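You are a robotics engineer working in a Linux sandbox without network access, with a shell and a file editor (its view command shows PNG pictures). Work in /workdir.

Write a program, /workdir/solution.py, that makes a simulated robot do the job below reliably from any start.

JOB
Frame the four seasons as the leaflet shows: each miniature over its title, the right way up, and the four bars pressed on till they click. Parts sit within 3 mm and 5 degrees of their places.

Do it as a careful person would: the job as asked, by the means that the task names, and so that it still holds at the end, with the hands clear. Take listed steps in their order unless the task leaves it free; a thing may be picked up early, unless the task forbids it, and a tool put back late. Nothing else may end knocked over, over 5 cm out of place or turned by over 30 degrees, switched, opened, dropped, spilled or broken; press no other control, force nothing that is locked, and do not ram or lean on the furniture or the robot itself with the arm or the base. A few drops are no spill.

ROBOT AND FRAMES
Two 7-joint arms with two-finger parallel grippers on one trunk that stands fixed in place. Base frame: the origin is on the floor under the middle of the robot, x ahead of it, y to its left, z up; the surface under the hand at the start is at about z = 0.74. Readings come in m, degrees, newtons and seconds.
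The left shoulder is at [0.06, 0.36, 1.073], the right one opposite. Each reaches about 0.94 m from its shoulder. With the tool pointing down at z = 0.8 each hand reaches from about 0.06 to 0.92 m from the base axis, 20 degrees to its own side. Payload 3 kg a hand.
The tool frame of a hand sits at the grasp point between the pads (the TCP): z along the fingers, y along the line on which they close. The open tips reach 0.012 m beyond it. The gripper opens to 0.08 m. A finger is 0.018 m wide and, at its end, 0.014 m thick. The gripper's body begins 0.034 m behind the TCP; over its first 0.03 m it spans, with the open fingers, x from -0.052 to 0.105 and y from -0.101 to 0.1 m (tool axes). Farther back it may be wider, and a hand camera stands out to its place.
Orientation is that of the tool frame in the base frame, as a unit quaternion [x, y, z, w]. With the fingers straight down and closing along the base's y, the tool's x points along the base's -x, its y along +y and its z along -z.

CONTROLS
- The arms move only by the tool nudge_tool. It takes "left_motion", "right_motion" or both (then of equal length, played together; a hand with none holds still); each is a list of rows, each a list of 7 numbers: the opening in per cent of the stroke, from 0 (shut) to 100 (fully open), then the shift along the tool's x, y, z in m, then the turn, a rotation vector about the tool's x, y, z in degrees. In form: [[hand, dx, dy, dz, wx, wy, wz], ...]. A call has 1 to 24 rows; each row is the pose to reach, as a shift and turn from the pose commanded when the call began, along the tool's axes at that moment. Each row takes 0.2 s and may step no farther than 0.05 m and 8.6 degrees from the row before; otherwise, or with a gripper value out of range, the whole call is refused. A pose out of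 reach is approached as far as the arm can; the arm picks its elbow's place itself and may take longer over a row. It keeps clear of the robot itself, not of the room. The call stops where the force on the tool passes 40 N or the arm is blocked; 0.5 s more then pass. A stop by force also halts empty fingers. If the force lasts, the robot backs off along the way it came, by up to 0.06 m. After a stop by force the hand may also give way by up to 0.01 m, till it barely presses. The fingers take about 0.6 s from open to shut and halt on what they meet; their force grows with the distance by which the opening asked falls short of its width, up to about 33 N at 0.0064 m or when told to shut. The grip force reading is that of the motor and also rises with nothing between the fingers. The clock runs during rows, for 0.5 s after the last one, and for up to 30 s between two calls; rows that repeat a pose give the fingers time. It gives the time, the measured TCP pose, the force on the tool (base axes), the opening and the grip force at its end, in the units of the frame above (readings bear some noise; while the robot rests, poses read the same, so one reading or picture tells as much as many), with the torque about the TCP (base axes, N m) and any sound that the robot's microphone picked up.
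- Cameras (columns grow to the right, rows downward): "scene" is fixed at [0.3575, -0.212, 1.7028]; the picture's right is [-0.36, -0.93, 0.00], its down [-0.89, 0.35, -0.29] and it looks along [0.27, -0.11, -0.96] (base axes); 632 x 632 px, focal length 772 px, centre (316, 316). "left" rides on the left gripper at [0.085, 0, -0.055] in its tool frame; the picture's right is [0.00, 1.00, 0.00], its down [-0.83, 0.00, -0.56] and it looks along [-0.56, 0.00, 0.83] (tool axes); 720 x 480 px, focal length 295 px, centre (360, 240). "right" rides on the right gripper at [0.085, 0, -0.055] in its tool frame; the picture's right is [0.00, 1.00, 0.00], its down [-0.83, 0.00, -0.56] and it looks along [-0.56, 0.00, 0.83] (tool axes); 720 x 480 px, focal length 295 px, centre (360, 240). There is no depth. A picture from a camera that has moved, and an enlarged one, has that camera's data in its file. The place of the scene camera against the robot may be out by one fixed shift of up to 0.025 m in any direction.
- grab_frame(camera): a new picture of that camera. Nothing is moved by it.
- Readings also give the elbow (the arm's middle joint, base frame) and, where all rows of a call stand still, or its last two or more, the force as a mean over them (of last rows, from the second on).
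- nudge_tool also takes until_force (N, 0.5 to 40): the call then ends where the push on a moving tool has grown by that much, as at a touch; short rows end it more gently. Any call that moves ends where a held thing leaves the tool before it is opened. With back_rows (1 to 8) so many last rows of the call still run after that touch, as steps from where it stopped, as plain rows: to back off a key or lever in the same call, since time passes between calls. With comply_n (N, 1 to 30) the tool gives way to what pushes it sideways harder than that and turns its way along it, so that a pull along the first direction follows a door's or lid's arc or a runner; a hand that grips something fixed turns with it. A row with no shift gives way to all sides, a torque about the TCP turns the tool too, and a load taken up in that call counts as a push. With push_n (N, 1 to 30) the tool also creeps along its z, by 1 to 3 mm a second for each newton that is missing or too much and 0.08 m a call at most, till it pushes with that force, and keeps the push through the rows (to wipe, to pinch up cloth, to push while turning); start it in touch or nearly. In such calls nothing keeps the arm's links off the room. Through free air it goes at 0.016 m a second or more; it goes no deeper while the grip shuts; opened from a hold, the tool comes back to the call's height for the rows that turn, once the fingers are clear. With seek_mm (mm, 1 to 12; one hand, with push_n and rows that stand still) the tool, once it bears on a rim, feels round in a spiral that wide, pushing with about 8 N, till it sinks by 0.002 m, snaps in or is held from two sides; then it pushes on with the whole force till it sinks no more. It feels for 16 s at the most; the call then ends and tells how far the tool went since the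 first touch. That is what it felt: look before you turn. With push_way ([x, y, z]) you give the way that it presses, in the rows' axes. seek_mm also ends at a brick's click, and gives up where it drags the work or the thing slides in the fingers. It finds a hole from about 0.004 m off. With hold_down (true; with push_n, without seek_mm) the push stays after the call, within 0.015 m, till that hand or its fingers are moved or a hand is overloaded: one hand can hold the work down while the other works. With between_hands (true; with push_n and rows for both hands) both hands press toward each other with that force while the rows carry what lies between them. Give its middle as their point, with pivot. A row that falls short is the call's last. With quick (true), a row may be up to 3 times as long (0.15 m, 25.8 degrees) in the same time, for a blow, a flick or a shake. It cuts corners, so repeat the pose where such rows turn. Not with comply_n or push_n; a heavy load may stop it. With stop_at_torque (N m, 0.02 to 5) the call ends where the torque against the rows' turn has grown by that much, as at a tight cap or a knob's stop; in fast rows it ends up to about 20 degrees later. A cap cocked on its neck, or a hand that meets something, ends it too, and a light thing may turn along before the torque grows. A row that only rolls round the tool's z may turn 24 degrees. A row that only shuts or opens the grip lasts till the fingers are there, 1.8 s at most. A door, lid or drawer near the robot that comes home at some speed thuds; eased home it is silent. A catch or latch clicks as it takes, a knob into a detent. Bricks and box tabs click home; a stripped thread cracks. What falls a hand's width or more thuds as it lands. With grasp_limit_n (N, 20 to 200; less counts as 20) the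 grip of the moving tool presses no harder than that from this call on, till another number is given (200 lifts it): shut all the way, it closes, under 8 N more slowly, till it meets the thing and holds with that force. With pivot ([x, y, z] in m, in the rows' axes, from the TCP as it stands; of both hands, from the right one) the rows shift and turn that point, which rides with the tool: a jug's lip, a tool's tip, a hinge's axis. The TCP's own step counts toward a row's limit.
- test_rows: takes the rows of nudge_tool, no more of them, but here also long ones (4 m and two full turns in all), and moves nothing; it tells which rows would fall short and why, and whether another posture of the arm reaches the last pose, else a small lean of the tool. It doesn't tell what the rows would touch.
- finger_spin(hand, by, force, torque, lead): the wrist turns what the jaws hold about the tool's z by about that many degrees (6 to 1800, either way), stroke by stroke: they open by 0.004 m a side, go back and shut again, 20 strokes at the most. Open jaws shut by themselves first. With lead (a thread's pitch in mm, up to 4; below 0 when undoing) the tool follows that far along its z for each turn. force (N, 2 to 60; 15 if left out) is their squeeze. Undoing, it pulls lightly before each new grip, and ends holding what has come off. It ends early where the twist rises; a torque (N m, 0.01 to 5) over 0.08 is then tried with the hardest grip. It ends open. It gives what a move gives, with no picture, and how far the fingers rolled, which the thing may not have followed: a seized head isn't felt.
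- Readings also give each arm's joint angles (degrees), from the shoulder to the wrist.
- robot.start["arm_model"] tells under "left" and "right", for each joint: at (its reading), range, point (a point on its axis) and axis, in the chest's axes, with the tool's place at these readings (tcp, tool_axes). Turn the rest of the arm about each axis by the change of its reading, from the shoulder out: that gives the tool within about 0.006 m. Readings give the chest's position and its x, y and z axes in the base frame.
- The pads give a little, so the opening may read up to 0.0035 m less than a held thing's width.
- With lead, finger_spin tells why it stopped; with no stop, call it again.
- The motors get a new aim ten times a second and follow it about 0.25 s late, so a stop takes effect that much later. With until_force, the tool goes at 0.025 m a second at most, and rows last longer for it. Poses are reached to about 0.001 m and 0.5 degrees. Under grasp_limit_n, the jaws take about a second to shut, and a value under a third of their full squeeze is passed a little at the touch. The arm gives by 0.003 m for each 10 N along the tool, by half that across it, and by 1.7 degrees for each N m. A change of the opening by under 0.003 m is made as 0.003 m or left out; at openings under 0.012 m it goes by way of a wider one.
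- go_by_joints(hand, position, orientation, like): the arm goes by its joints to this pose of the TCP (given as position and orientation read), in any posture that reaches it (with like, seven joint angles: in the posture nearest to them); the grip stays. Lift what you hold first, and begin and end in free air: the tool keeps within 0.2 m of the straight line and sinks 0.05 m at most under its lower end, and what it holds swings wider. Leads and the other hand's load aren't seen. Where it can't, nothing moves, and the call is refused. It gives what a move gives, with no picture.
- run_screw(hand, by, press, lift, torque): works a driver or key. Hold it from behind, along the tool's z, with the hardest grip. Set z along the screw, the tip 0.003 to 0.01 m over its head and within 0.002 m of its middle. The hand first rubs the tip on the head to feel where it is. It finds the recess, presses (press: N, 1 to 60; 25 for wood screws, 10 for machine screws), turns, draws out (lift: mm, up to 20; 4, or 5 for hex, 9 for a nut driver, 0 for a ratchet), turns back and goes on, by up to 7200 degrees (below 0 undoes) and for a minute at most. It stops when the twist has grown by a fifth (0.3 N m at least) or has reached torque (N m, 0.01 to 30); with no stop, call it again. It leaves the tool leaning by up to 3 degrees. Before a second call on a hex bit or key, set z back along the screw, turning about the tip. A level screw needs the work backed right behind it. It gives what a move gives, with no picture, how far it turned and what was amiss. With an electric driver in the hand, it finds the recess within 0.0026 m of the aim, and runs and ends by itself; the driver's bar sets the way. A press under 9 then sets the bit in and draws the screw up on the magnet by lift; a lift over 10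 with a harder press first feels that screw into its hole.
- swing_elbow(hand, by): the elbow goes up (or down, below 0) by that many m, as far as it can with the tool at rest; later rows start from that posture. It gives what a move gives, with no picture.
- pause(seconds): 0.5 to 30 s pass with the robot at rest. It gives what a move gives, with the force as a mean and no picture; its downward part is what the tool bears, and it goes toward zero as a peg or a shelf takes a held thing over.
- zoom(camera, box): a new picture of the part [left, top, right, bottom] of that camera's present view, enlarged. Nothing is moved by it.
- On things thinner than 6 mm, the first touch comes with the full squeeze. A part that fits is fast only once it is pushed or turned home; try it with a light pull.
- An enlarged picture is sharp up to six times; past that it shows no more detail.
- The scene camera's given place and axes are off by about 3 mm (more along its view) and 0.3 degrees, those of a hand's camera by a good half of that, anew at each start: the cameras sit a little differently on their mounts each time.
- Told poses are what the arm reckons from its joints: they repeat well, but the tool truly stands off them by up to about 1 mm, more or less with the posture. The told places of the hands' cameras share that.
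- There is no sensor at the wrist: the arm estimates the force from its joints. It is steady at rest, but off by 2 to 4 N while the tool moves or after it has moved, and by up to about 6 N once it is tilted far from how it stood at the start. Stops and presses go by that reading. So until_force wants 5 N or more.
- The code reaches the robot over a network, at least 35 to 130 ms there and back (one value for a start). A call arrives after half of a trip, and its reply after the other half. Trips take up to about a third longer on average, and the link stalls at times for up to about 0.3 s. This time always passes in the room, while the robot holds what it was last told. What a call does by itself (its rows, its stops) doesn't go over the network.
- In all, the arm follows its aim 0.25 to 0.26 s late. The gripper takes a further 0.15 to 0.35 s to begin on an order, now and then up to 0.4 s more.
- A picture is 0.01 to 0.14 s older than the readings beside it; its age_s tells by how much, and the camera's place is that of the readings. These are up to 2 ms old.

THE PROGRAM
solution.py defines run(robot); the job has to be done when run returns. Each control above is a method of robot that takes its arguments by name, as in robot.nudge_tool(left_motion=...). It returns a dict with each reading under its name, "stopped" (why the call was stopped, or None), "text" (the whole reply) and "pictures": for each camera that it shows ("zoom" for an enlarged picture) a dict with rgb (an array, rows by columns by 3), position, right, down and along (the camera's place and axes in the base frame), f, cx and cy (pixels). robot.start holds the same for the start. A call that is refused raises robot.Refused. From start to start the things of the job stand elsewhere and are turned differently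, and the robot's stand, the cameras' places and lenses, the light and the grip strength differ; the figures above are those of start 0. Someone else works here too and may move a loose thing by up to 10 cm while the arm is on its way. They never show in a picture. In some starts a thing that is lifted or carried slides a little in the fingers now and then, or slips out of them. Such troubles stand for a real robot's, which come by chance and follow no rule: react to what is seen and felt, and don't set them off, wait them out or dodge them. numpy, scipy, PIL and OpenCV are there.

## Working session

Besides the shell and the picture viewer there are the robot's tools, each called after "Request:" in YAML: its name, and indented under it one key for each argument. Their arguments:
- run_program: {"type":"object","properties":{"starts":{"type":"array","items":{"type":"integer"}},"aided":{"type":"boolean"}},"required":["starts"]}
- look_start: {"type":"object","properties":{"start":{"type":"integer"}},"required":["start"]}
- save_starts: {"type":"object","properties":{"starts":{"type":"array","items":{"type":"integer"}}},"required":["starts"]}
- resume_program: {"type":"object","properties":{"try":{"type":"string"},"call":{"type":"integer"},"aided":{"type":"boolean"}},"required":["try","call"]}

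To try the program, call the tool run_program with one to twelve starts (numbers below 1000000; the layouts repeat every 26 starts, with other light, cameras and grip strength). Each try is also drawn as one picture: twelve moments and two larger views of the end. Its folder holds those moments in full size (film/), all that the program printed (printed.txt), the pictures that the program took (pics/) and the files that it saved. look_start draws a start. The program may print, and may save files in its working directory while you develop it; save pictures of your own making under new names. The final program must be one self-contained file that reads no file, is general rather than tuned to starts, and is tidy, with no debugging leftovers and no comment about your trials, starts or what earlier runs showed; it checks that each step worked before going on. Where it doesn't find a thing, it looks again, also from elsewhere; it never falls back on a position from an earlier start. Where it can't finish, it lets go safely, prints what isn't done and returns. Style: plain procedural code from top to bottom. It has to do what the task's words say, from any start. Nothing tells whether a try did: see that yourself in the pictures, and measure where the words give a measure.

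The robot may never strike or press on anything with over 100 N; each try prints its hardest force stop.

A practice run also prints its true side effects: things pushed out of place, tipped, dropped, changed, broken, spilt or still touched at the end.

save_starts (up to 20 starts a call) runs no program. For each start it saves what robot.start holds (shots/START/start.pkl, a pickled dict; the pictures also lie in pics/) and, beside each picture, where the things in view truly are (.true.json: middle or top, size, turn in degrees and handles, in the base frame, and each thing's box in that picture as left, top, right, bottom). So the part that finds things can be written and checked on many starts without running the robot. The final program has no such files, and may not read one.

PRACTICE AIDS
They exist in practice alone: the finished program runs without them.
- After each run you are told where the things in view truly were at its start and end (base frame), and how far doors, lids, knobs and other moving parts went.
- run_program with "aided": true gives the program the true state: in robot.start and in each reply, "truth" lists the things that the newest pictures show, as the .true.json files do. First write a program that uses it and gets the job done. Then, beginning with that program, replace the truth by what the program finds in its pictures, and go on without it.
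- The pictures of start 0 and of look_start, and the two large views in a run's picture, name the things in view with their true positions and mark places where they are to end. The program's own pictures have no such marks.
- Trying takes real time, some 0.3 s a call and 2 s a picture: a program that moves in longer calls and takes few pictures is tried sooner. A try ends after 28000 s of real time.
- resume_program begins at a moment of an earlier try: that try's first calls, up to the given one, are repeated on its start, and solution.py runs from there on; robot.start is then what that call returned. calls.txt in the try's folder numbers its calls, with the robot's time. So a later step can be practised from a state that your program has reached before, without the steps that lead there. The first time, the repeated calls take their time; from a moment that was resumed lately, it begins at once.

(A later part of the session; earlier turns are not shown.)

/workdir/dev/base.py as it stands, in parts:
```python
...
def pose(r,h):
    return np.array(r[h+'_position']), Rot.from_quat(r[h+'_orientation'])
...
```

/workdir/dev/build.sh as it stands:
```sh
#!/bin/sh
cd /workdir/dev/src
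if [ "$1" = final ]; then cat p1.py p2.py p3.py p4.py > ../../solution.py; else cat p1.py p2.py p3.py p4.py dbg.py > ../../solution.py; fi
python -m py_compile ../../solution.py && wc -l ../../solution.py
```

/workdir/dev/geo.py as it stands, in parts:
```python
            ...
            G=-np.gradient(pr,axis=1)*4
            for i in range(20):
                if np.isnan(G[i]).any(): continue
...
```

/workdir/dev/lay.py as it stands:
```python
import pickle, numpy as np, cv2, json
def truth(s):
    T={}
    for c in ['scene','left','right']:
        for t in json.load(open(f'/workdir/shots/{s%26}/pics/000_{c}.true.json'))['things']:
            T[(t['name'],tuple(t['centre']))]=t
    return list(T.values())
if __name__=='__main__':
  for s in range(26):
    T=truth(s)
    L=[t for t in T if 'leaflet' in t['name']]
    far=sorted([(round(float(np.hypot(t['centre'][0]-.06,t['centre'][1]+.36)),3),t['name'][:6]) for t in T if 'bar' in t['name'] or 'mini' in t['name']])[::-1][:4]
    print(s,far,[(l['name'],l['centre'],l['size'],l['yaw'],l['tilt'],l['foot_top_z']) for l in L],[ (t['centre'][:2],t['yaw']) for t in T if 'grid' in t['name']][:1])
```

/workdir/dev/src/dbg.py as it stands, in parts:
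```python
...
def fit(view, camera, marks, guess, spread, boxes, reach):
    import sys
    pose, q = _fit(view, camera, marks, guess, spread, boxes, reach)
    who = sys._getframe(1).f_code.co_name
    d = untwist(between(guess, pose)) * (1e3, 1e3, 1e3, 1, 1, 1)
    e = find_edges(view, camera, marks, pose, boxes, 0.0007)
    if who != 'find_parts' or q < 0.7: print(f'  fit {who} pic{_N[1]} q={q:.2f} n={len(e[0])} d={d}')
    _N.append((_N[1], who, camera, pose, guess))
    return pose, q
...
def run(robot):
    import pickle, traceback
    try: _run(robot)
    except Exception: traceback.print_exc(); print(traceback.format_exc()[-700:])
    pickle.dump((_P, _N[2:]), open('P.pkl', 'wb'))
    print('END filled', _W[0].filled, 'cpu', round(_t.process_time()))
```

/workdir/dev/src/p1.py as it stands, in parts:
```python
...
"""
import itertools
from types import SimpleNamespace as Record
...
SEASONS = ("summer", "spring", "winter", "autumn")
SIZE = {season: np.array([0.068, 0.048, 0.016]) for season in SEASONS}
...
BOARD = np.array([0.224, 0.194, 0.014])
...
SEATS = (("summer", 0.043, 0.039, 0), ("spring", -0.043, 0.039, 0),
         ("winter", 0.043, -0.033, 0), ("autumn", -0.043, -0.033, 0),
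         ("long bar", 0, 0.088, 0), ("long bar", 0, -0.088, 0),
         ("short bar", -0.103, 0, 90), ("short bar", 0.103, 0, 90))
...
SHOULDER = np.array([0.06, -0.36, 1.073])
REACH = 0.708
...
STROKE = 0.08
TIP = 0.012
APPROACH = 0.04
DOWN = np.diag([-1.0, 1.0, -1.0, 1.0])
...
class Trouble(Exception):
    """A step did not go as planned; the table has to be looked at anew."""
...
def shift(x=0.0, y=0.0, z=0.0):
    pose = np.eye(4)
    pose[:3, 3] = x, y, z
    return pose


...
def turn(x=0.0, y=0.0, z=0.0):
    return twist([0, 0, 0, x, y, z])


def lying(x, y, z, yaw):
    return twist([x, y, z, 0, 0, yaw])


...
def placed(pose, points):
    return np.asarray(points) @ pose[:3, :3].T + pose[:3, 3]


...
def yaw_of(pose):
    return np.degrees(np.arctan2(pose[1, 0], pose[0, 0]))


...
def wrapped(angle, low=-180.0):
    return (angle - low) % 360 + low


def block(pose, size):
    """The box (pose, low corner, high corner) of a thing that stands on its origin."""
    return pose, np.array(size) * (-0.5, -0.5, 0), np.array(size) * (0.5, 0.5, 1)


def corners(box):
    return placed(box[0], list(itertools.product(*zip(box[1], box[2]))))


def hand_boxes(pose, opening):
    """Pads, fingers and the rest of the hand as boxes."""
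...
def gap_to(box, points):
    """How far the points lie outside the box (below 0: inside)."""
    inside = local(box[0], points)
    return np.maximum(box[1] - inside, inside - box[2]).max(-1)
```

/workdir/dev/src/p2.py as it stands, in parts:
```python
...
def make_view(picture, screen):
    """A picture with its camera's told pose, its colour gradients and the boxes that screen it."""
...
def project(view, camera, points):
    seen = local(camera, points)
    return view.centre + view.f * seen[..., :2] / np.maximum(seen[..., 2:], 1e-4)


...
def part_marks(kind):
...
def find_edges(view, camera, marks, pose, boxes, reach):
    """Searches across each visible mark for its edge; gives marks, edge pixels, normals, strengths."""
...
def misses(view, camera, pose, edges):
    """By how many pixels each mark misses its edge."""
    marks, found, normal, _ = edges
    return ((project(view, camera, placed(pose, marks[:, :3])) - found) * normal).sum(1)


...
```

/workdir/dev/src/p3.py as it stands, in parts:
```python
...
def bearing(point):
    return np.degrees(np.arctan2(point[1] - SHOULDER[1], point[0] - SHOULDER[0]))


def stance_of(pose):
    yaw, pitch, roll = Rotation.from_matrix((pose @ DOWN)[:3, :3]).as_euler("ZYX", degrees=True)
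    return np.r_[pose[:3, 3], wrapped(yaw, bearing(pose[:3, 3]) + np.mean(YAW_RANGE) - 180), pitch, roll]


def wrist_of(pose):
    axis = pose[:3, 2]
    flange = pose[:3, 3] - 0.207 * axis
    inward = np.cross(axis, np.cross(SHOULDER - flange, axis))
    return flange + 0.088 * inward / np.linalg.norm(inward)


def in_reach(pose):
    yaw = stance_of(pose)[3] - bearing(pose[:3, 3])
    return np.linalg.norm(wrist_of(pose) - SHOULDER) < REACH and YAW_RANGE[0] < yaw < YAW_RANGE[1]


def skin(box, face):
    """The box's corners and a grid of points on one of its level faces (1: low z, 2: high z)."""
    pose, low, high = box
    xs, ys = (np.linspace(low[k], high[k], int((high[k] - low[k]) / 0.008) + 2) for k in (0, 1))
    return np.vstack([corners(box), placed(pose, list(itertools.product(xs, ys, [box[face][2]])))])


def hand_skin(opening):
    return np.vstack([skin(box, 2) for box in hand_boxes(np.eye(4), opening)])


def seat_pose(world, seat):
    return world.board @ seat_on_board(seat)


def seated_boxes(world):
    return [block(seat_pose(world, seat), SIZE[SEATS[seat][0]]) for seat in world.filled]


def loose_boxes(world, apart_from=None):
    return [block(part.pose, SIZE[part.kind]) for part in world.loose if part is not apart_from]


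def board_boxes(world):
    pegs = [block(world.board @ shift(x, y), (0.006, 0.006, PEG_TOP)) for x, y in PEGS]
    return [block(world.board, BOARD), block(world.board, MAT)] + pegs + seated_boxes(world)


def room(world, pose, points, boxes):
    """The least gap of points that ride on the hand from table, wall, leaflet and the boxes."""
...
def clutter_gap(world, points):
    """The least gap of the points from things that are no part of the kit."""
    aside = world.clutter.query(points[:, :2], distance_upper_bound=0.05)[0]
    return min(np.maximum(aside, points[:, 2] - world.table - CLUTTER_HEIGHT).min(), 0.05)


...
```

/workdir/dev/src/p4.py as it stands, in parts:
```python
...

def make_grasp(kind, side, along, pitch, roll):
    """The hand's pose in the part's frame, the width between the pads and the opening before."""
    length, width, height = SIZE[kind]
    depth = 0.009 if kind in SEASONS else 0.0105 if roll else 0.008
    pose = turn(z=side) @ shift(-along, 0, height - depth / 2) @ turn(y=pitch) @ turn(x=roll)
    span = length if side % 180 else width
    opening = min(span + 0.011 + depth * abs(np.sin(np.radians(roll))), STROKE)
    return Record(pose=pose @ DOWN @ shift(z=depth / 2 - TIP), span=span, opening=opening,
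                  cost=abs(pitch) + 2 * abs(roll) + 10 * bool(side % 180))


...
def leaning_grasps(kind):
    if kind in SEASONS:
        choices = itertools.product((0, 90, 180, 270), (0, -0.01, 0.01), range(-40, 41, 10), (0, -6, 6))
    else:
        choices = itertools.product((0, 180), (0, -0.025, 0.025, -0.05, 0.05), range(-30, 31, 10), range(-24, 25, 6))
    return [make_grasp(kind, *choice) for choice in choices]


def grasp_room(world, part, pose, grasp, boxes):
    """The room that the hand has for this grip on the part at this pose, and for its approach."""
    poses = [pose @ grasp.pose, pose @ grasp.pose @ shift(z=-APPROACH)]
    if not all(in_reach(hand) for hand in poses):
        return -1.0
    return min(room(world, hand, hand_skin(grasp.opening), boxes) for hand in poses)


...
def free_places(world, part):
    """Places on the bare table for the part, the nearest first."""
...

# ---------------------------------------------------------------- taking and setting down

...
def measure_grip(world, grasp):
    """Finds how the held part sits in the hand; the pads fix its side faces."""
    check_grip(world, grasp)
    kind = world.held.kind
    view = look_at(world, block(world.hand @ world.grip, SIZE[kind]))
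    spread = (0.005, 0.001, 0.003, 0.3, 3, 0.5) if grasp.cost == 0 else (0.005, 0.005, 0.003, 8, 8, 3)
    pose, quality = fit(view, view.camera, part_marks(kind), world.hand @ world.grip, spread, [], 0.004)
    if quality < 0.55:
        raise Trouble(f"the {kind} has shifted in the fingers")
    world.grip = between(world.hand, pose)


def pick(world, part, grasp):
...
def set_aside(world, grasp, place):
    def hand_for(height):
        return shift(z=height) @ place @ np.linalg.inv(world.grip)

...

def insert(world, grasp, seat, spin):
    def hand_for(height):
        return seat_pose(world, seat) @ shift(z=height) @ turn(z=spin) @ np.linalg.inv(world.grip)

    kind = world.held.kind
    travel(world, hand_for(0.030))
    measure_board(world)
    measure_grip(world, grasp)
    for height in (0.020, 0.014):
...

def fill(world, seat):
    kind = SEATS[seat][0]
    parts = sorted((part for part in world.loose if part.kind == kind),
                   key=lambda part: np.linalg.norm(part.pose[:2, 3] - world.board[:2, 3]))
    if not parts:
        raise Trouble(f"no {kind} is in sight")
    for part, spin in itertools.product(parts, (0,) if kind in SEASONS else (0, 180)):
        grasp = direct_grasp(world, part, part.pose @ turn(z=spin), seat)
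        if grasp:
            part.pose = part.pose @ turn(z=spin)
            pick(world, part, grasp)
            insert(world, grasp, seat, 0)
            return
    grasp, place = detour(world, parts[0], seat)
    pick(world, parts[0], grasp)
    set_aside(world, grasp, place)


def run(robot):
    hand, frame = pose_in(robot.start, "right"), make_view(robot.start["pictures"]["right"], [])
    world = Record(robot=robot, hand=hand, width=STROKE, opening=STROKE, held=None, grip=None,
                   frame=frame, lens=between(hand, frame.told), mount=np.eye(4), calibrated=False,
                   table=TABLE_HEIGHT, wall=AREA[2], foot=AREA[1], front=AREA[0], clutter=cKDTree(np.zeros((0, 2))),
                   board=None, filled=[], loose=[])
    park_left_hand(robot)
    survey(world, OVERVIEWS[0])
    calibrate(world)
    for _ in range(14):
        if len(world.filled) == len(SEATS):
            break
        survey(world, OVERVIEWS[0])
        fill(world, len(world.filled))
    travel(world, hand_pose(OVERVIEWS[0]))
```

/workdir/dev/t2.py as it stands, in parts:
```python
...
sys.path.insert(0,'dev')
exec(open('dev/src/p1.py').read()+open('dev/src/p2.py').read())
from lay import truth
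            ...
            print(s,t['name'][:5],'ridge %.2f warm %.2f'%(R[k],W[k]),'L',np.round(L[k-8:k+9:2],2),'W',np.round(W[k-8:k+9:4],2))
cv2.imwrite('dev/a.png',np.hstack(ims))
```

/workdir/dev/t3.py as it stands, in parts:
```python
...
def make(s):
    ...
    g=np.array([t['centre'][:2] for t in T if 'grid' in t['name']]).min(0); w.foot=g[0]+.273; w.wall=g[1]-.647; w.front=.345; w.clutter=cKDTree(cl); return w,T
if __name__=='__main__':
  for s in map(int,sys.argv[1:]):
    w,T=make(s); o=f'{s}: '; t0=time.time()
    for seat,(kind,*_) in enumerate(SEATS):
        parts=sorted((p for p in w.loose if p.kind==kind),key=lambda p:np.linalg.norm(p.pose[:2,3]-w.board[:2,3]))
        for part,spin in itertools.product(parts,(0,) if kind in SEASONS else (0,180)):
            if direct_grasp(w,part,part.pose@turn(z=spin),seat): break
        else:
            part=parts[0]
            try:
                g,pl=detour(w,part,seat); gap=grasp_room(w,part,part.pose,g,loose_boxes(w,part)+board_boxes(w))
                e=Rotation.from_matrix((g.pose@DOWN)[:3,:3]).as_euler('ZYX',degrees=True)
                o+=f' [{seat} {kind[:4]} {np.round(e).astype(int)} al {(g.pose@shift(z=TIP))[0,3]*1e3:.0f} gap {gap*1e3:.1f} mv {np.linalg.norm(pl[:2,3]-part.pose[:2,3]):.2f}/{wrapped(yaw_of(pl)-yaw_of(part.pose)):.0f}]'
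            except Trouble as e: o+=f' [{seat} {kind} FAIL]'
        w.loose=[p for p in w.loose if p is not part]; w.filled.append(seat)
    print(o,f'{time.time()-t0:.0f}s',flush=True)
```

```bash
cd /workdir && cat > dev/t4.py <<'E'
exec(open('dev/t3.py').read().split("if __name__")[0])
ims=[]
for s,seat in [(0,5),(4,2),(5,5),(6,5),(9,0),(9,5),(11,5),(13,1),(14,0),(15,1),(23,1),(24,5)]:
    w,T=make(s)
    for k in range(seat+1):
        kind=SEATS[k][0]
        part=sorted((p for p in w.loose if p.kind==kind),key=lambda p:np.linalg.norm(p.pose[:2,3]-w.board[:2,3]))[0]
        if k<seat: w.loose=[p for p in w.loose if p is not part]; w.filled.append(k)
    boxes=loose_boxes(w,part)+board_boxes(w)
    R=sorted([(grasp_room(w,part,part.pose,g,boxes),i,g) for i,g in enumerate(leaning_grasps(kind))],key=lambda r:-r[0])
    g=R[0][2]; e=Rotation.from_matrix((g.pose@DOWN)[:3,:3]).as_euler('ZYX',degrees=True)
    print(s,seat,'best gap %.1f'%(R[0][0]*1e3),e,'n ok',sum(r[0]>.001 for r in R),'places',len(free_places(w,part)),'foot gap %.3f'%(w.foot-part.pose[0,3]),'wall %.3f'%(part.pose[1,3]-w.wall))
    im=np.full((400,400,3),255,'u1'); px=lambda P:np.int32(np.c_[(0.12-P[:,1])*520,(1-P[:,0])*520])
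    for b in boxes+[block(part.pose,SIZE[kind])]: cv2.polylines(im,[cv2.convexHull(px(corners(b)))],True,(0,0,0))
    for b in hand_boxes(part.pose@g.pose,g.opening)[:9]: cv2.polylines(im,[cv2.convexHull(px(corners(b)))],True,(0,0,255))
    cv2.polylines(im,[px(np.array([[w.foot,.12],[w.foot,w.wall],[.3,w.wall]]))],False,(255,0,0)); cv2.putText(im,f'{s}/{seat}',(5,390),0,.7,(0,0,0))
    ims.append(im)
cv2.imwrite('dev/a.png',np.vstack([np.hstack(ims[k:k+4]) for k in (0,4,8)]))
E
python dev/t4.py
```

```text
0 5 best gap -1.0 [180.   0. -12.] n ok 0 places 322 foot gap 0.038 wall 0.349
4 2 best gap -1.2 [90. 40. -0.] n ok 0 places 552 foot gap 0.226 wall 0.058
5 5 best gap -1.7 [180.   0. -12.] n ok 0 places 500 foot gap 0.035 wall 0.325
6 5 best gap 0.1 [180.   0. -12.] n ok 0 places 498 foot gap 0.035 wall 0.344
9 0 best gap -1.2 [90. 40. -0.] n ok 0 places 798 foot gap 0.063 wall 0.087
9 5 best gap -0.3 [180.   0. -24.] n ok 0 places 628 foot gap 0.042 wall 0.321
11 5 best gap -1.7 [180.   0. -12.] n ok 0 places 484 foot gap 0.035 wall 0.325
13 1 best gap 0.4 [90. 30. -0.] n ok 0 places 748 foot gap 0.146 wall 0.067
14 0 best gap -2.0 [90. 40.  6.] n ok 0 places 600 foot gap 0.034 wall 0.084
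15 1 best gap -1.2 [-90.  40.   0.] n ok 0 places 232 foot gap 0.211 wall 0.054
23 1 best gap 0.3 [ 90. -10.   0.] n ok 0 places 752 foot gap 0.081 wall 0.253
24 5 best gap -1.0 [180.   0. -12.] n ok 0 places 394 foot gap 0.036 wall 0.342
```

View /workdir/dev/a.png

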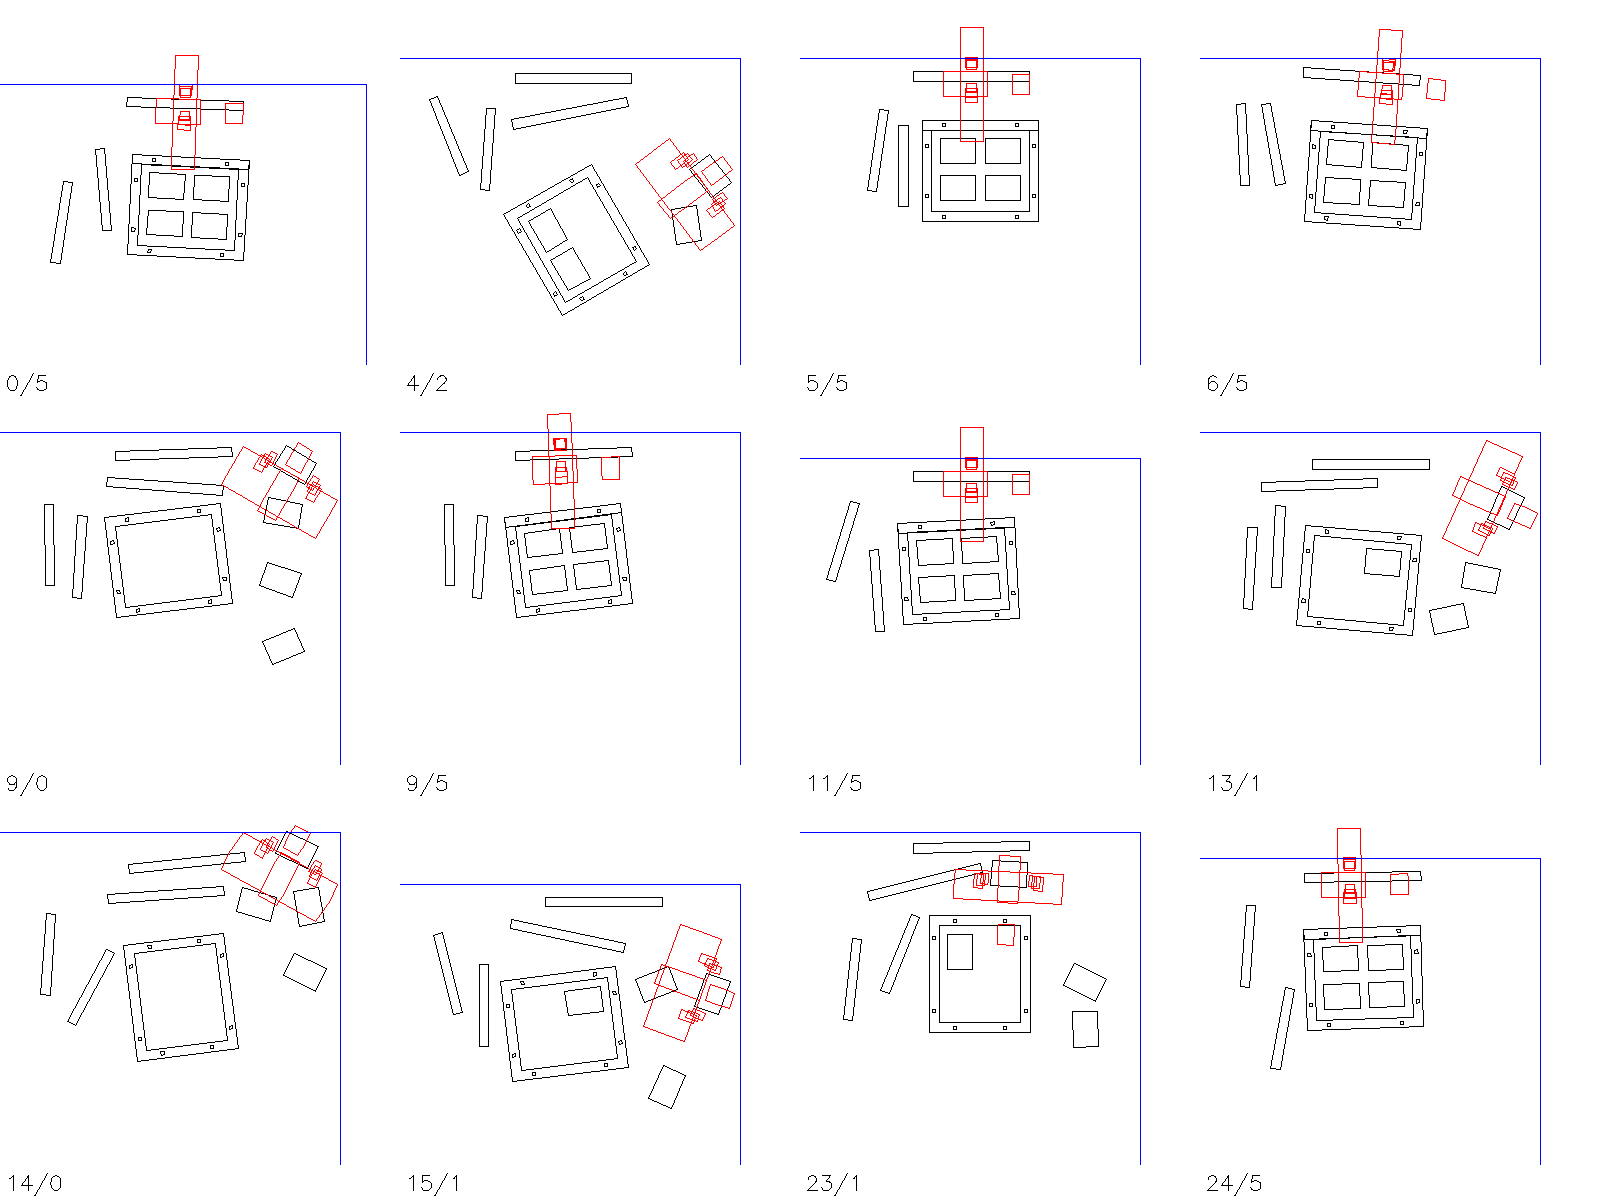

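```bash
cd /workdir && python - <<'E'
s=open('dev/src/p4.py').read()
a=s.index("def make_grasp"); b=s.index("# ---------------------------------------------------------------- taking")
s=s[:a]+'''def make_grasp(kind, side, along=0, skew=0, pitch=0, roll=0):
    """A grip: the hand's pose in the part's frame, the part's span, the opening and a cost."""
    length, width, height = SIZE[kind]
    depth = 0.009 if kind in SEASONS else 0.0095 if roll else 0.007
    pose = turn(z=side) @ shift(-along, 0, height - depth / 2) @ turn(z=skew) @ turn(y=pitch) @ turn(x=roll)
    span = length if side % 180 else width
    slant, tilt = np.radians(abs(skew)), np.radians(abs(roll))
    opening = span / np.cos(slant) + 0.022 * np.tan(slant) + depth * np.sin(tilt) + 0.010
    return Record(pose=pose @ DOWN @ shift(z=depth / 2 - TIP), span=span, opening=round(opening, 3),
                  square=not (skew or roll),
                  cost=abs(pitch) + 2 * abs(roll) + 2 * abs(skew) + 400 * abs(along) + 0.1 * (side % 180))


def upright_grasps(kind):
    """Grips that can set the part into its seat, with its near end in the camera's view."""
    if kind in SEASONS:
        choices = itertools.product((0, 90, 180, 270), (0, -0.008, 0.008))
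    else:
        choices = itertools.product((0, 180), (0.032, 0.045) if kind == "long bar" else (0, 0.015, 0.03))
    return [make_grasp(kind, *choice) for choice in choices]


def leaning_grasps(kind):
    if kind in SEASONS:
        choices = itertools.product((0, 90, 180, 270), (0, -0.01, 0.01), (0, -8, 8, -16, 16, -24, 24),
                                    range(-40, 41, 8), (0, -5, 5))
    else:
        choices = itertools.product((0, 180), (0, -0.02, 0.02, -0.04, 0.04), (0,),
                                    range(-30, 31, 10), range(-24, 25, 3))
    grasps = [make_grasp(kind, *choice) for choice in choices]
    return sorted((grasp for grasp in grasps if grasp.opening < STROKE + 0.003), key=lambda grasp: grasp.cost)


def grasp_room(world, pose, grasp, boxes, opening=None):
    """The room that the hand has for this grip on a part at this pose, and for its approach."""
    poses = [pose @ grasp.pose, pose @ grasp.pose @ shift(z=-APPROACH)]
    if not all(in_reach(hand) for hand in poses):
        return -1.0
    return min(room(world, hand, hand_skin(min(opening or grasp.opening, STROKE)), boxes) for hand in poses)


def direct_grasp(world, part, pose, seat):
    """The best upright grip that works both at this pose and at the seat, if there is one."""
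    others = loose_boxes(world, part)
    neighbours = seated_boxes(world) if part.kind in SEASONS else []
    rated = []
    for grasp in upright_grasps(part.kind):
        gap = min(grasp_room(world, pose, grasp, others + board_boxes(world)),
                  grasp_room(world, seat_pose(world, seat), grasp, others + neighbours, grasp.span + 0.006))
        if gap > 0.002:
            crowding = clutter_gap(world, placed(pose @ grasp.pose, hand_skin(grasp.opening)))
            rated.append((grasp.cost - 8000 * min(gap, 0.005) - 1000 * min(crowding, 0.01), grasp))
    return min(rated, key=lambda rating: rating[0])[1] if rated else None


def free_places(world, part):
    """Places on the bare table for the part, the nearest first."""
    places = []
    boxes = loose_boxes(world, part) + [block(world.board, BOARD)]
    outline = skin(block(np.eye(4), SIZE[part.kind]), 1)
    for x, y, spin in itertools.product(np.arange(world.front + 0.03, world.foot - 0.07, 0.025),
                                        np.arange(world.wall + 0.13, 0.1, 0.03), range(-180, 180, 45)):
        pose = lying(x, y, world.table, yaw_of(part.pose) + spin)
        points = placed(pose, outline)
        if points[:, 0].min() > world.front and all(gap_to(box, points).min() > 0.025 for box in boxes):
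            if clutter_gap(world, points) > 0.03:
                places.append((np.linalg.norm(pose[:2, 3] - part.pose[:2, 3]) + abs(spin) / 1500, pose))
    return [pose for _, pose in sorted(places, key=lambda place: place[0])]


def possible_grasps(world, part, boxes):
    """The grips that can take the part where it lies, each with its room; the best first."""
    rated = []
    for grasp in leaning_grasps(part.kind):
        if len(rated) >= 12 and grasp.cost > min(rating[0] for rating in rated) + 50:
            break
        gap = grasp_room(world, part.pose, grasp, boxes)
        if gap > 0.001:
            rated.append((grasp.cost - 10000 * min(gap, 0.005), gap, grasp))
    return [(gap, grasp) for _, gap, grasp in sorted(rated, key=lambda rating: rating[0])[:12]]


def detour(world, part, seat, away_from=None):
    """A grip that can take the part and a free place from which an upright grip will do, or None."""
    boxes = loose_boxes(world, part) + board_boxes(world)
    places = [place for place in free_places(world, part)
              if away_from is None or gap_to(block(place, SIZE[part.kind]), away_from[:3, 3]) > 0.10]
    for gap, grasp in possible_grasps(world, part, boxes):
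        for place in places:
            if grasp_room(world, place, grasp, boxes) > min(gap, 0.003) - 0.0005:
                if direct_grasp(world, part, place, seat):
                    return grasp, place
    return None


def next_seat(world):
    """The first free seat in the leaflet's order; of two for like bars, the nearer one."""
    free = [seat for seat in range(len(SEATS)) if seat not in world.filled]
    return min((seat for seat in free if SEATS[seat][0] == SEATS[free[0]][0]),
               key=lambda seat: seat_pose(world, seat)[0, 3])


def next_move(world, seat):
    """What to take, with which grip, and the free place that it goes to (None: into the seat)."""
    kind = SEATS[seat][0]
    parts = sorted((part for part in world.loose if part.kind == kind),
                   key=lambda part: np.linalg.norm(part.pose[:2, 3] - world.board[:2, 3]))
    if not parts:
        raise Trouble(f"no {kind} is in sight")
    for part, _ in itertools.product(parts, range(1 if kind in SEASONS else 2)):
        grasp = direct_grasp(world, part, part.pose, seat)
        if grasp:
            return part, grasp, None
        if kind not in SEASONS:
            part.pose = part.pose @ turn(z=180)
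    for part in parts:
        way = detour(world, part, seat)
        if way:
            return part, *way
    target = parts[0].pose
    for gap, part in sorted(((gap_to(block(part.pose, SIZE[part.kind]), target[:3, 3]), part)
                             for part in world.loose if part is not parts[0]), key=lambda pair: pair[0]):
        own_seat = max(seat for seat, (kind, *_) in enumerate(SEATS) if kind == part.kind)
        way = gap < 0.10 and detour(world, part, own_seat, away_from=target)
        if way:
            return part, *way
    raise Trouble(f"there is no way to take hold of the {kind}")


'''+s[b:]
a=s.index("def fill("); b=s.index("def run(")
s=s[:a]+'''def advance(world):
    """Seats the next part, or moves one part to where it is easier to take."""
    seat = next_seat(world)
    part, grasp, place = next_move(world, seat)
    pick(world, part, grasp)
    if place is None:
        insert(world, grasp, seat)
    else:
        set_aside(world, grasp, place)


'''+s[b:]
s=s.replace("fill(world, len(world.filled))","advance(world)").replace("def insert(world, grasp, seat, spin)","def insert(world, grasp, seat)").replace(" @ turn(z=spin) @ np.linalg.inv"," @ np.linalg.inv").replace("if grasp.cost == 0 else","if grasp.square else").replace("range(14)","range(20)")
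open('dev/src/p4.py','w').write(s)
s=open('dev/src/p3.py').read()
s=s.replace("def hand_skin(opening)","@functools.cache\ndef hand_skin(opening)")
open('dev/src/p3.py','w').write(s)
s=open('dev/src/p1.py').read()
s=s.replace("import itertools","import functools\nimport itertools")
open('dev/src/p1.py','w').write(s)
s=open('dev/t3.py').read()
s=s[:s.index("if __name__")]+'''if __name__=='__main__':
  for s in map(int,sys.argv[1:]):
    w,T=make(s); o=f'{s}: '; t0=time.time()
    for it in range(20):
        if len(w.filled)==8: break
        seat=next_seat(w)
        try: part,g,pl=next_move(w,seat)
        except Trouble as e:
            o+=f' [{seat} FAIL]'; part=[p for p in w.loose if p.kind==SEATS[seat][0]][0]; pl=None
        if pl is None: w.loose=[p for p in w.loose if p is not part]; w.filled.append(seat); continue
        gap=grasp_room(w,part.pose,g,loose_boxes(w,part)+board_boxes(w))
        e=Rotation.from_matrix((g.pose@DOWN)[:3,:3]).as_euler('ZYX',degrees=True)
        o+=f' [{seat}{part.kind[:3]} {np.round(e).astype(int)} a{(g.pose@shift(z=TIP))[0,3]*1e3:.0f} g{gap*1e3:.1f} {np.linalg.norm(pl[:2,3]-part.pose[:2,3]):.2f}/{wrapped(yaw_of(pl)-yaw_of(part.pose)):.0f}]'
        part.pose=pl
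    print(' '.join(o.split()),f'{time.time()-t0:.0f}s',flush=True)
'''
open('dev/t3.py','w').write(s)
E
python -V; export OMP_NUM_THREADS=1; (python dev/t3.py $(seq 0 12) > /tmp/a.txt 2>&1 &) ; python dev/t3.py $(seq 13 25) > /tmp/b.txt 2>&1; sleep 12; cat /tmp/a.txt /tmp/b.txt
```

```text
Python 3.13.15
0: [0sum [-90 -8 0] a0 g5.8 0.36/0] [5lon [180 0 0] a-40 g2.6 0.01/0] [4lon [180 0 -15] a0 g6.3 0.12/0] 2s
1: [3aut [180 -8 0] a9 g5.8 0.06/0] [4lon [ 0 0 -12] a0 g8.6 0.12/0] 1s
2: [0sum [-90 -16 0] a-0 g4.7 0.33/0] [5lon [180 0 -21] a20 g4.2 0.08/0] 1s
3: [0sum [-164 -16 0] a-1 g4.7 0.30/0] [2win [-24 -16 0] a-9 g4.7 0.07/0] [5lon [180 0 -9] a0 g5.3 0.04/0] 4s
4: [2win [-98 -24 0] a-0 g3.7 0.07/0] [3aut [90 0 0] a0 g6.2 0.03/0] [5lon [180 0 -15] a0 g7.2 0.05/45] 2s
5: [0sum [180 -8 0] a-1 g5.1 0.19/0] [1spr [-90 0 0] a0 g7.0 0.03/0] [2win [180 8 0] a-9 g5.8 0.03/0] [4lon [180 0 -15] a0 g4.5 0.20/-45] 2s
6: [1spr [-98 -16 0] a-0 g4.7 0.33/45] [4lon [180 0 -18] a0 g5.6 0.13/0] 2s
7: [0sum [90 -8 0] a0 g5.8 0.15/135] [1spr [180 -8 0] a-1 g5.8 0.01/0] [2win [-90 16 0] a-0 g4.7 0.04/0] 2s
8: [0sum [180 -8 5] a9 g2.1 0.42/0] [1spr [0 0 0] a10 g5.1 0.01/0] [4lon [ 0 0 12] a0 g6.2 0.04/0] 2s
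9: [0sum [82 32 0] a-0 g2.9 0.37/0] [1spr [0 0 0] a0 g7.0 0.02/45] [4lon [180 0 -21] a0 g4.2 0.15/-90] 2s
10: [4lon [180 0 -9] a0 g7.5 0.04/0] 0s
11: [1spr [0 0 0] a-10 g7.0 0.03/0] [4lon [180 0 -15] a0 g4.5 0.17/-45] 1s
12: [4lon [180 0 -15] a0 g4.5 0.12/0] 1s
13: [1spr [98 32 0] a0 g2.7 0.06/0] [5lon [180 0 -15] a-40 g7.2 0.24/0] [4lon [180 0 -15] a0 g7.2 0.05/-45] 2s
14: [0win [-90 -16 0] a-0 g4.7 0.23/0] [0spr [180 0 0] a0 g7.0 0.02/0] [0 FAIL] [3aut [-164 -8 0] a9 g5.0 0.06/45] [4lon [ 0 0 12] a0 g8.6 0.06/0] 5s
15: [0sum [ 90 -16 0] a0 g4.7 0.23/45] [1spr [ 98 -16 0] a-0 g4.7 0.11/90] [4lon [180 0 -18] a0 g5.6 0.07/0] 3s
16: [1spr [ 8 -8 0] a1 g5.8 0.05/0] [5lon [180 0 -15] a0 g4.5 0.15/0] 1s
17: [1spr [ 0 -16 0] a1 g4.7 0.08/45] [4lon [180 0 -6] a0 g8.2 0.03/0] 1s
18: [1spr [0 0 0] a0 g7.0 0.01/45] [4lon [180 0 -15] a0 g4.5 0.12/0] 1s
19: [0sum [-90 0 0] a0 g7.0 0.32/0] [4lon [180 0 -18] a0 g5.6 0.10/0] 1s
20: [1spr [180 8 0] a-9 g5.8 0.02/0] [4lon [180 0 -6] a0 g6.9 0.03/0] 1s
21: [1spr [ 0 -16 0] a1 g4.7 0.07/0] [4lon [180 0 -15] a0 g7.2 0.06/0] 1s
22: [0sum [ 82 -24 0] a0 g3.7 0.11/0] [5lon [180 0 -9] a0 g2.1 0.03/0] [4lon [180 0 -24] a40 g2.7 0.18/0] 2s
23: [1spr [98 -8 0] a-0 g5.8 0.10/0] [2win [0 8 0] a9 g5.8 0.03/0] [3aut [-90 0 0] a0 g7.0 0.03/0] [4lon [0 0 9] a0 g10.1 0.17/0] [5lon [180 0 -24] a40 g2.7 0.13/0] 3s
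24: [0sum [ 0 -16 0] a1 g4.7 0.23/0] [4lon [180 0 -15] a0 g5.0 0.13/0] 1s
25: [1spr [ 90 -16 0] a0 g4.7 0.12/0] [4lon [180 0 -15] a0 g4.5 0.12/0] 2s
```

```bash
cd /workdir && cat > dev/t5.py <<'E'
exec(open('dev/t3.py').read().split("if __name__")[0])
w,T=make(14); part=[p for p in w.loose if p.kind=='summer'][0]; print(part.pose[:2,3],yaw_of(part.pose),w.wall,w.foot)
w.loose=[p for p in w.loose if p.kind not in('winter','spring')]
boxes=loose_boxes(w,part)+board_boxes(w)
def parts(g):
    pose=part.pose@g.pose; P=placed(pose,hand_skin(min(g.opening,.08))); x,y,h=(P-(0,0,.74)).T; lean=np.radians(35)
    return np.array([h.min(),y.min()-w.wall-.006,wrist_of(pose)[1]-w.wall-.11,((w.foot-x)*np.cos(lean)+h*np.sin(lean)).min(),min(gap_to(b,P).min() for b in boxes),REACH-np.linalg.norm(wrist_of(pose)-SHOULDER)])*1e3
rng=np.random.default_rng(0)
for side in (0,90,180,270):
  R=[]
  for k in range(2500):
    a=(rng.uniform(-.02,.02),rng.uniform(-30,30) if side%180==0 else rng.uniform(-12,12),rng.uniform(-50,50),rng.uniform(-9,9)); g=make_grasp('summer',side,*a)
    if -95<stance_of(part.pose@g.pose)[3]-bearing(part.pose[:3,3])<195: R.append((parts(g),a))
  if R:
    for mask in ([0,1,2,3,4,5],[0,1,2,4,5]):
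        p,a=max(R,key=lambda r:r[0][mask].min()); print(side,len(mask),p,np.round(a,3)*(1e3,1,1,1))
E
python dev/t5.py; python -c "
import cv2
a=cv2.imread('shots/14/pics/000_scene.png'); b=cv2.imread('shots/14/pics/000_right.png'); import numpy as np
c=np.zeros((632,632+720,3),'u1'); c[:a.shape[0],:a.shape[1]]=a; c[:480,632:]=b; cv2.imwrite('dev/a.png',c)"
```

```text
[ 0.9 -0.5] 65.0 -0.535 0.9380000000000001
0 6 [ -2.  -15.1 -15.3  -0.4  21.6  -8. ] [-19.  -27.3 -20.4  -7.2]
0 5 [ -2.  -15.1 -15.3  -0.4  21.6  -8. ] [-19.  -27.3 -20.4  -7.2]
90 6 [ 2.   2.9 29.5  9.9  8.8 27.4] [ -9.  -11.9  37.8  -0.5]
90 5 [ 2.   2.9 29.5  9.9  8.8 27.4] [ -9.  -11.9  37.8  -0.5]
180 6 [ -2.8  24.5  13.7 -10.7  10.9 -22.8] [-12.   27.5 -14.6   8.8]
180 5 [ -2.8  24.5  13.7 -10.7  10.9 -22.8] [-12.   27.5 -14.6   8.8]
270 6 [ 0.8  1.9 32.9  6.4 15.   8.7] [ 10.  -11.8 -27.4  -3. ]
270 5 [ 0.8  1.9 32.9  6.4 15.   8.7] [ 10.  -11.8 -27.4  -3. ]
```

View /workdir/dev/a.png

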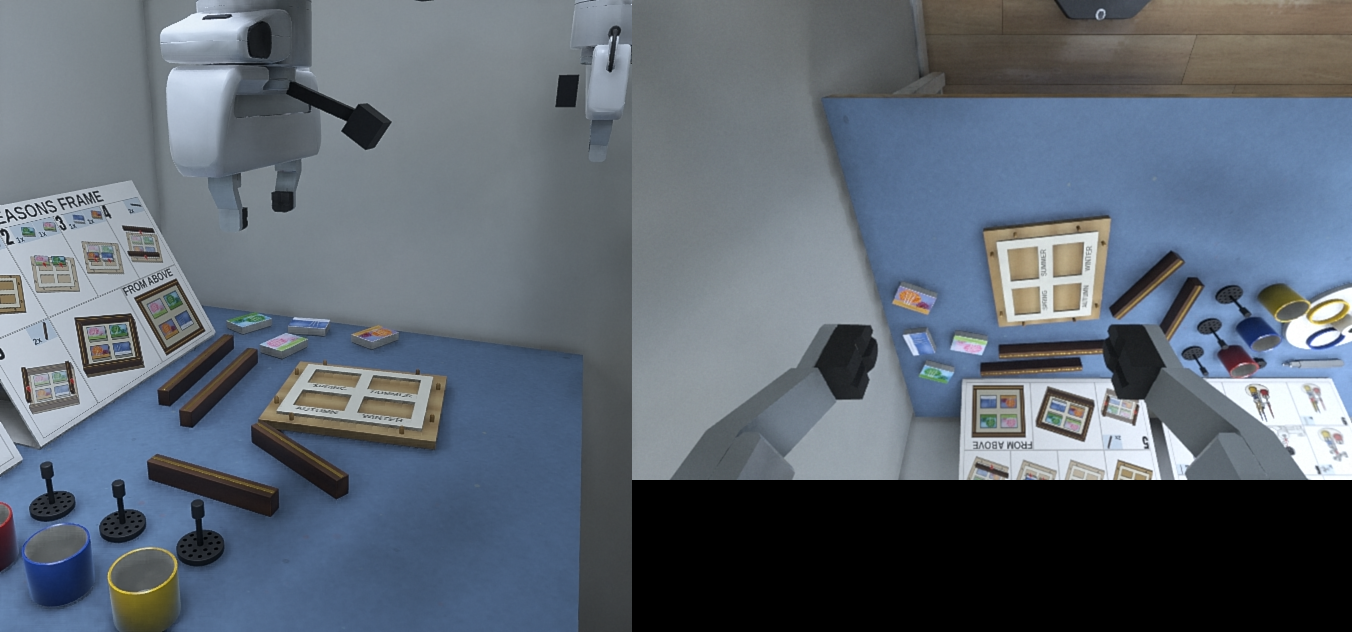

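```bash
cd /workdir && python - <<'E'
s=open('dev/src/p4.py').read()
s=s.replace("(0, -8, 8, -16, 16, -24, 24),","range(-24, 25, 6),").replace("grasp.opening < STROKE + 0.003","grasp.opening < STROKE + 0.005")
open('dev/src/p4.py','w').write(s)
E
export OMP_NUM_THREADS=1; python dev/t3.py 14 9 13; dev/build.sh
```

```text
14: [0sum [78 40 0] a-1 g2.3 0.31/0] [2win [-90 -16 0] a-0 g4.7 0.07/0] [3aut [-168 -16 0] a-11 g4.7 0.06/45] [4lon [ 0 0 12] a0 g8.6 0.06/0] 4s
9: [0sum [78 24 0] a-0 g3.7 0.37/0] [1spr [0 0 0] a0 g7.0 0.02/45] [4lon [180 0 -21] a0 g4.2 0.15/-90] 2s
13: [1spr [-78 -16 0] a0 g4.7 0.07/-90] [5lon [180 0 -15] a-40 g7.2 0.24/0] [4lon [180 0 -15] a0 g7.2 0.05/-45] 3s
1060 ../../solution.py
```

Request:
run_program:
  starts: [10]

```text
start 10: the program ran to its end; ended at 65 s after 28 calls; force stops 0; side effects: fr summer is still touched; picture: runs/008_start10/film.png
truly, at the start (base frame, m): frame backboard middle [0.665, -0.2, 0.752], turned -90.0 degrees; autumn miniature middle [0.451, -0.276, 0.748], turned -178.0 degrees; winter miniature middle [0.65, -0.384, 0.748], turned -157.0 degrees; spring miniature middle [0.756, -0.413, 0.748], turned -110.0 degrees; summer miniature middle [0.836, -0.372, 0.748], turned 94.0 degrees; long frame bar middle [0.794, -0.202, 0.752], turned -92.0 degrees; short frame bar middle [0.679, -0.038, 0.752], turned -87.0 degrees; long frame bar middle [0.836, -0.137, 0.752], turned -90.0 degrees; short frame bar middle [0.536, 0.051, 0.752], turned 88.0 degrees; rinsing grid middle [0.615, 0.112, 0.767], turned 90.0 degrees; yellow rinsing cup middle [0.615, 0.195, 0.762], turned 90.0 degrees; rinsing grid middle [0.703, 0.112, 0.767], turned 90.0 degrees; blue rinsing cup middle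 [0.703, 0.195, 0.762], turned 90.0 degrees; rinsing grid middle [0.791, 0.112, 0.767], turned 90.0 degrees; red rinsing cup middle [0.791, 0.195, 0.762], turned 90.0 degrees; brush washer base middle [0.675, 0.35, 0.758], turned -90.0 degrees
truly, at the end (base frame, m): frame backboard middle [0.665, -0.2, 0.752], turned -90.0 degrees; autumn miniature middle [0.451, -0.276, 0.748], turned -178.0 degrees; winter miniature middle [0.65, -0.384, 0.748], turned -157.0 degrees; spring miniature middle [0.756, -0.413, 0.748], turned -110.0 degrees; summer miniature middle [0.836, -0.372, 0.76], turned 94.0 degrees; long frame bar middle [0.794, -0.202, 0.752], turned -92.0 degrees; short frame bar middle [0.679, -0.038, 0.752], turned -87.0 degrees; long frame bar middle [0.836, -0.137, 0.752], turned -90.0 degrees; short frame bar middle [0.536, 0.051, 0.752], turned 88.0 degrees; frame leaflet middle [0.98, -0.231, 0.873], turned -91.0 degrees; yellow rinsing cup middle [0.615, 0.195, 0.762], turned 90.0 degrees; brush washer base middle [0.675, 0.35, 0.758], turned -90.0 degrees; red ringed brush middle [0.67, 0.483, 0.761], turned -90.0 degrees; yellow ringed brush middle [0.67, 0.514, 0.761], turned -90.0 degrees
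89) sho(0.683,-0.040,0.7400,3) sho(0.540,0.050,0.7400,-2)
  fit calibrate pic2 q=1.00 n=331 d=[ 1.05 -3.9  -0.21  0.06 -0.25 -0.02]
  fit calibrate pic3 q=1.00 n=362 d=[-0.51 -0.93 -0.37  0.26 -0.   -0.02]
  fit calibrate pic4 q=1.00 n=289 d=[-0.78 -0.94  1.02  0.33  0.01 -0.03]
  fit calibrate pic5 q=1.00 n=370 d=[-3.94 -2.2  -0.41  0.02  0.23 -0.  ]
  fit calibrate pic6 q=0.99 n=316 d=[-4.16 -3.09  0.75 -0.07  0.35 -0.03]
  fit calibrate pic7 q=1.00 n=388 d=[-2.8  -6.01 -0.41 -0.28 -0.02 -0.02]
calibrate [0.9s] mount [ 1.17 -0.54 -1.02  0.3   0.1  -0.06] table 0.7404
  fit fit_board pic8 q=1.00 n=289 d=[-1.05  0.84  0.48 -0.02 -0.04 -1.86]
survey [6.4s] board (0.665,-0.200,0.7404,-90) wall -0.534 foot 0.886 front 0.338 clutter 1655 sum(0.836,-0.371,0.7404,94) spr(0.757,-0.412,0.7404,-110) win(0.650,-0.385,0.7404,-157) aut(0.451,-0.276,0.7404,-179) lon(0.795,-0.202,0.7404,-92) lon(0.836,-0.136,0.7404,90) sho(0.535,0.052,0.7404,-2) sho(0.679,-0.037,0.7404,3)
  fit measure_loose pic9 q=0.85 n=87 d=[-1.08  0.12  0.13 -0.46  0.24 -0.32]
  fit measure_grip pic10 q=0.55 n=70 d=[-0.22 -0.71  0.02 -0.56  1.22  0.31]
pick TROUBLE the summer has shifted in the fingers
Traceback (most recent call last):
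  File "solution.py", line 1057, in run
    try: _run(robot)
         ~~~~^^^^^^^
  File "solution.py", line 1011, in run
    advance(world)
    ~~~~~~~^^^^^^^
  File "solution.py", line 991, in advance
    pick(world, part, grasp)
    ~~~~^^^^^^^^^^^^^^^^^^^^
  File "solution.py", line 1045, in g
    try: r = f(*a, **k)
             ~^^^^^^^^^
  File "solution.py", line 914, in pick
    measure_grip(world, grasp)
    ~~~~~~~~~~~~^^^^^^^^^^^^^^
  File "solution.py", line 899, in measure_grip
    raise Trouble(f"the {kind} has shifted in the fingers")
<run_path>.Trouble: the summer has shifted in the fingers
Traceback (most recent call last):
  File "solution.py", line 1057, in run
    try: _run(robot)
         ~~~~^^^^^^^
  File "solution.py", line 1011, in run
    advance(world)
    ~~~~~~~^^^^^^^
  File "solution.py", line 991, in advance
    pick(world, part, grasp)
    ~~~~^^^^^^^^^^^^^^^^^^^^
  File "solution.py", line 1045, in g
    try: r = f(*a, **k)
             ~^^^^^^^^^
  File "solution.py", line 914, in pick
    measure_grip(world, grasp)
    ~~~~~~~~~~~~^^^^^^^^^^^^^^
  File "solution.py", line 899, in measure_grip
    raise Trouble(f"the {kind} has shifted in the fingers")
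<run_path>.Trouble: the summer has shifted in the fingers

END filled [] cpu 13
```

```bash
cd /workdir && cat > dev/ov.py <<'E'
import sys,pickle,glob
exec(''.join(open(f'/workdir/dev/src/p{k}.py').read() for k in (1,2,3,4)))
np.set_printoptions(precision=2,suppress=True,linewidth=160)
def load(run):
    d=glob.glob(f'/workdir/runs/{run}*')[0]; return d,*pickle.load(open(d+'/P.pkl','rb'))
def view_of(d,P,n):
    p=P[n-1]; rgb=cv2.imread(f'{d}/v{n:03d}.jpg')[...,::-1]
    v=make_view(dict(rgb=rgb,position=p['told'][:3,3],right=p['told'][:3,0],down=p['told'][:3,1],along=p['told'][:3,2],f=p['f'],cx=p['centre'][0],cy=p['centre'][1]),hand_boxes(p['hand'],p['width']))
    v.camera=p['camera']; return v,p
def draw(im,v,marks,pose,boxes,k=1):
    e=find_edges(v,v.camera,marks,pose,boxes,.0007)
    if not len(e[0]): return
    m=misses(v,v.camera,pose,e); pixel=np.linalg.norm(v.camera[:3,3]-pose[:3,3])/v.f
    for q,mm,st in zip(project(v,v.camera,placed(pose,e[0][:,:3])),m,e[3]):
        c=(0,255,0) if abs(mm)<max(.0003/pixel,.8) and st>2 else (0,255,255) if abs(mm)<max(.0003/pixel,.8) else (0,0,255)
        cv2.circle(im,(int((q[0]-.5)*16),int((q[1]-.5)*16)),20,c,-1,cv2.LINE_AA,4)
if __name__=='__main__':
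    d,P,F=load(sys.argv[1]); ims=[]
    for n in map(int,sys.argv[2:]):
        v,p=view_of(d,P,n); im=v.rgb[...,::-1].astype('u1').copy()
        for k,who,cam,pose,guess,*rest in F:
            if k==n and rest: draw(im,v,rest[0],pose,rest[1])
        cv2.putText(im,str(n),(5,25),0,.8,(255,255,255),2); ims.append(im)
    if len(ims)%2: ims.append(ims[0]*0)
    cv2.imwrite('/workdir/dev/a.png',np.vstack([np.hstack(ims[k:k+2]) for k in range(0,len(ims),2)]))
E
sed -i 's/_N.append((_N\[1\], who, camera, pose, guess))/_N.append((_N[1], who, camera, pose, guess, marks.astype("f4"), boxes))/; s/except Exception: traceback.print_exc(); print(traceback.format_exc()\[-700:\])/except Exception: print(traceback.format_exc()[-500:])/' dev/src/dbg.py
python - <<'E'
exec(open('/workdir/dev/ov.py').read().split("if __name__")[0])
d,P,F=load('008'); ims=[]
for n in (9,10):
    v,p=view_of(d,P,n); im=v.rgb[...,::-1].astype('u1').copy()
    pose=[f for f in F if f[0]==n][0][3]; draw(im,v,part_marks('summer'),pose,[]); ims.append(im)
cv2.imwrite('/workdir/dev/a.png',np.hstack(ims))
E
```

```text
(no output)
```

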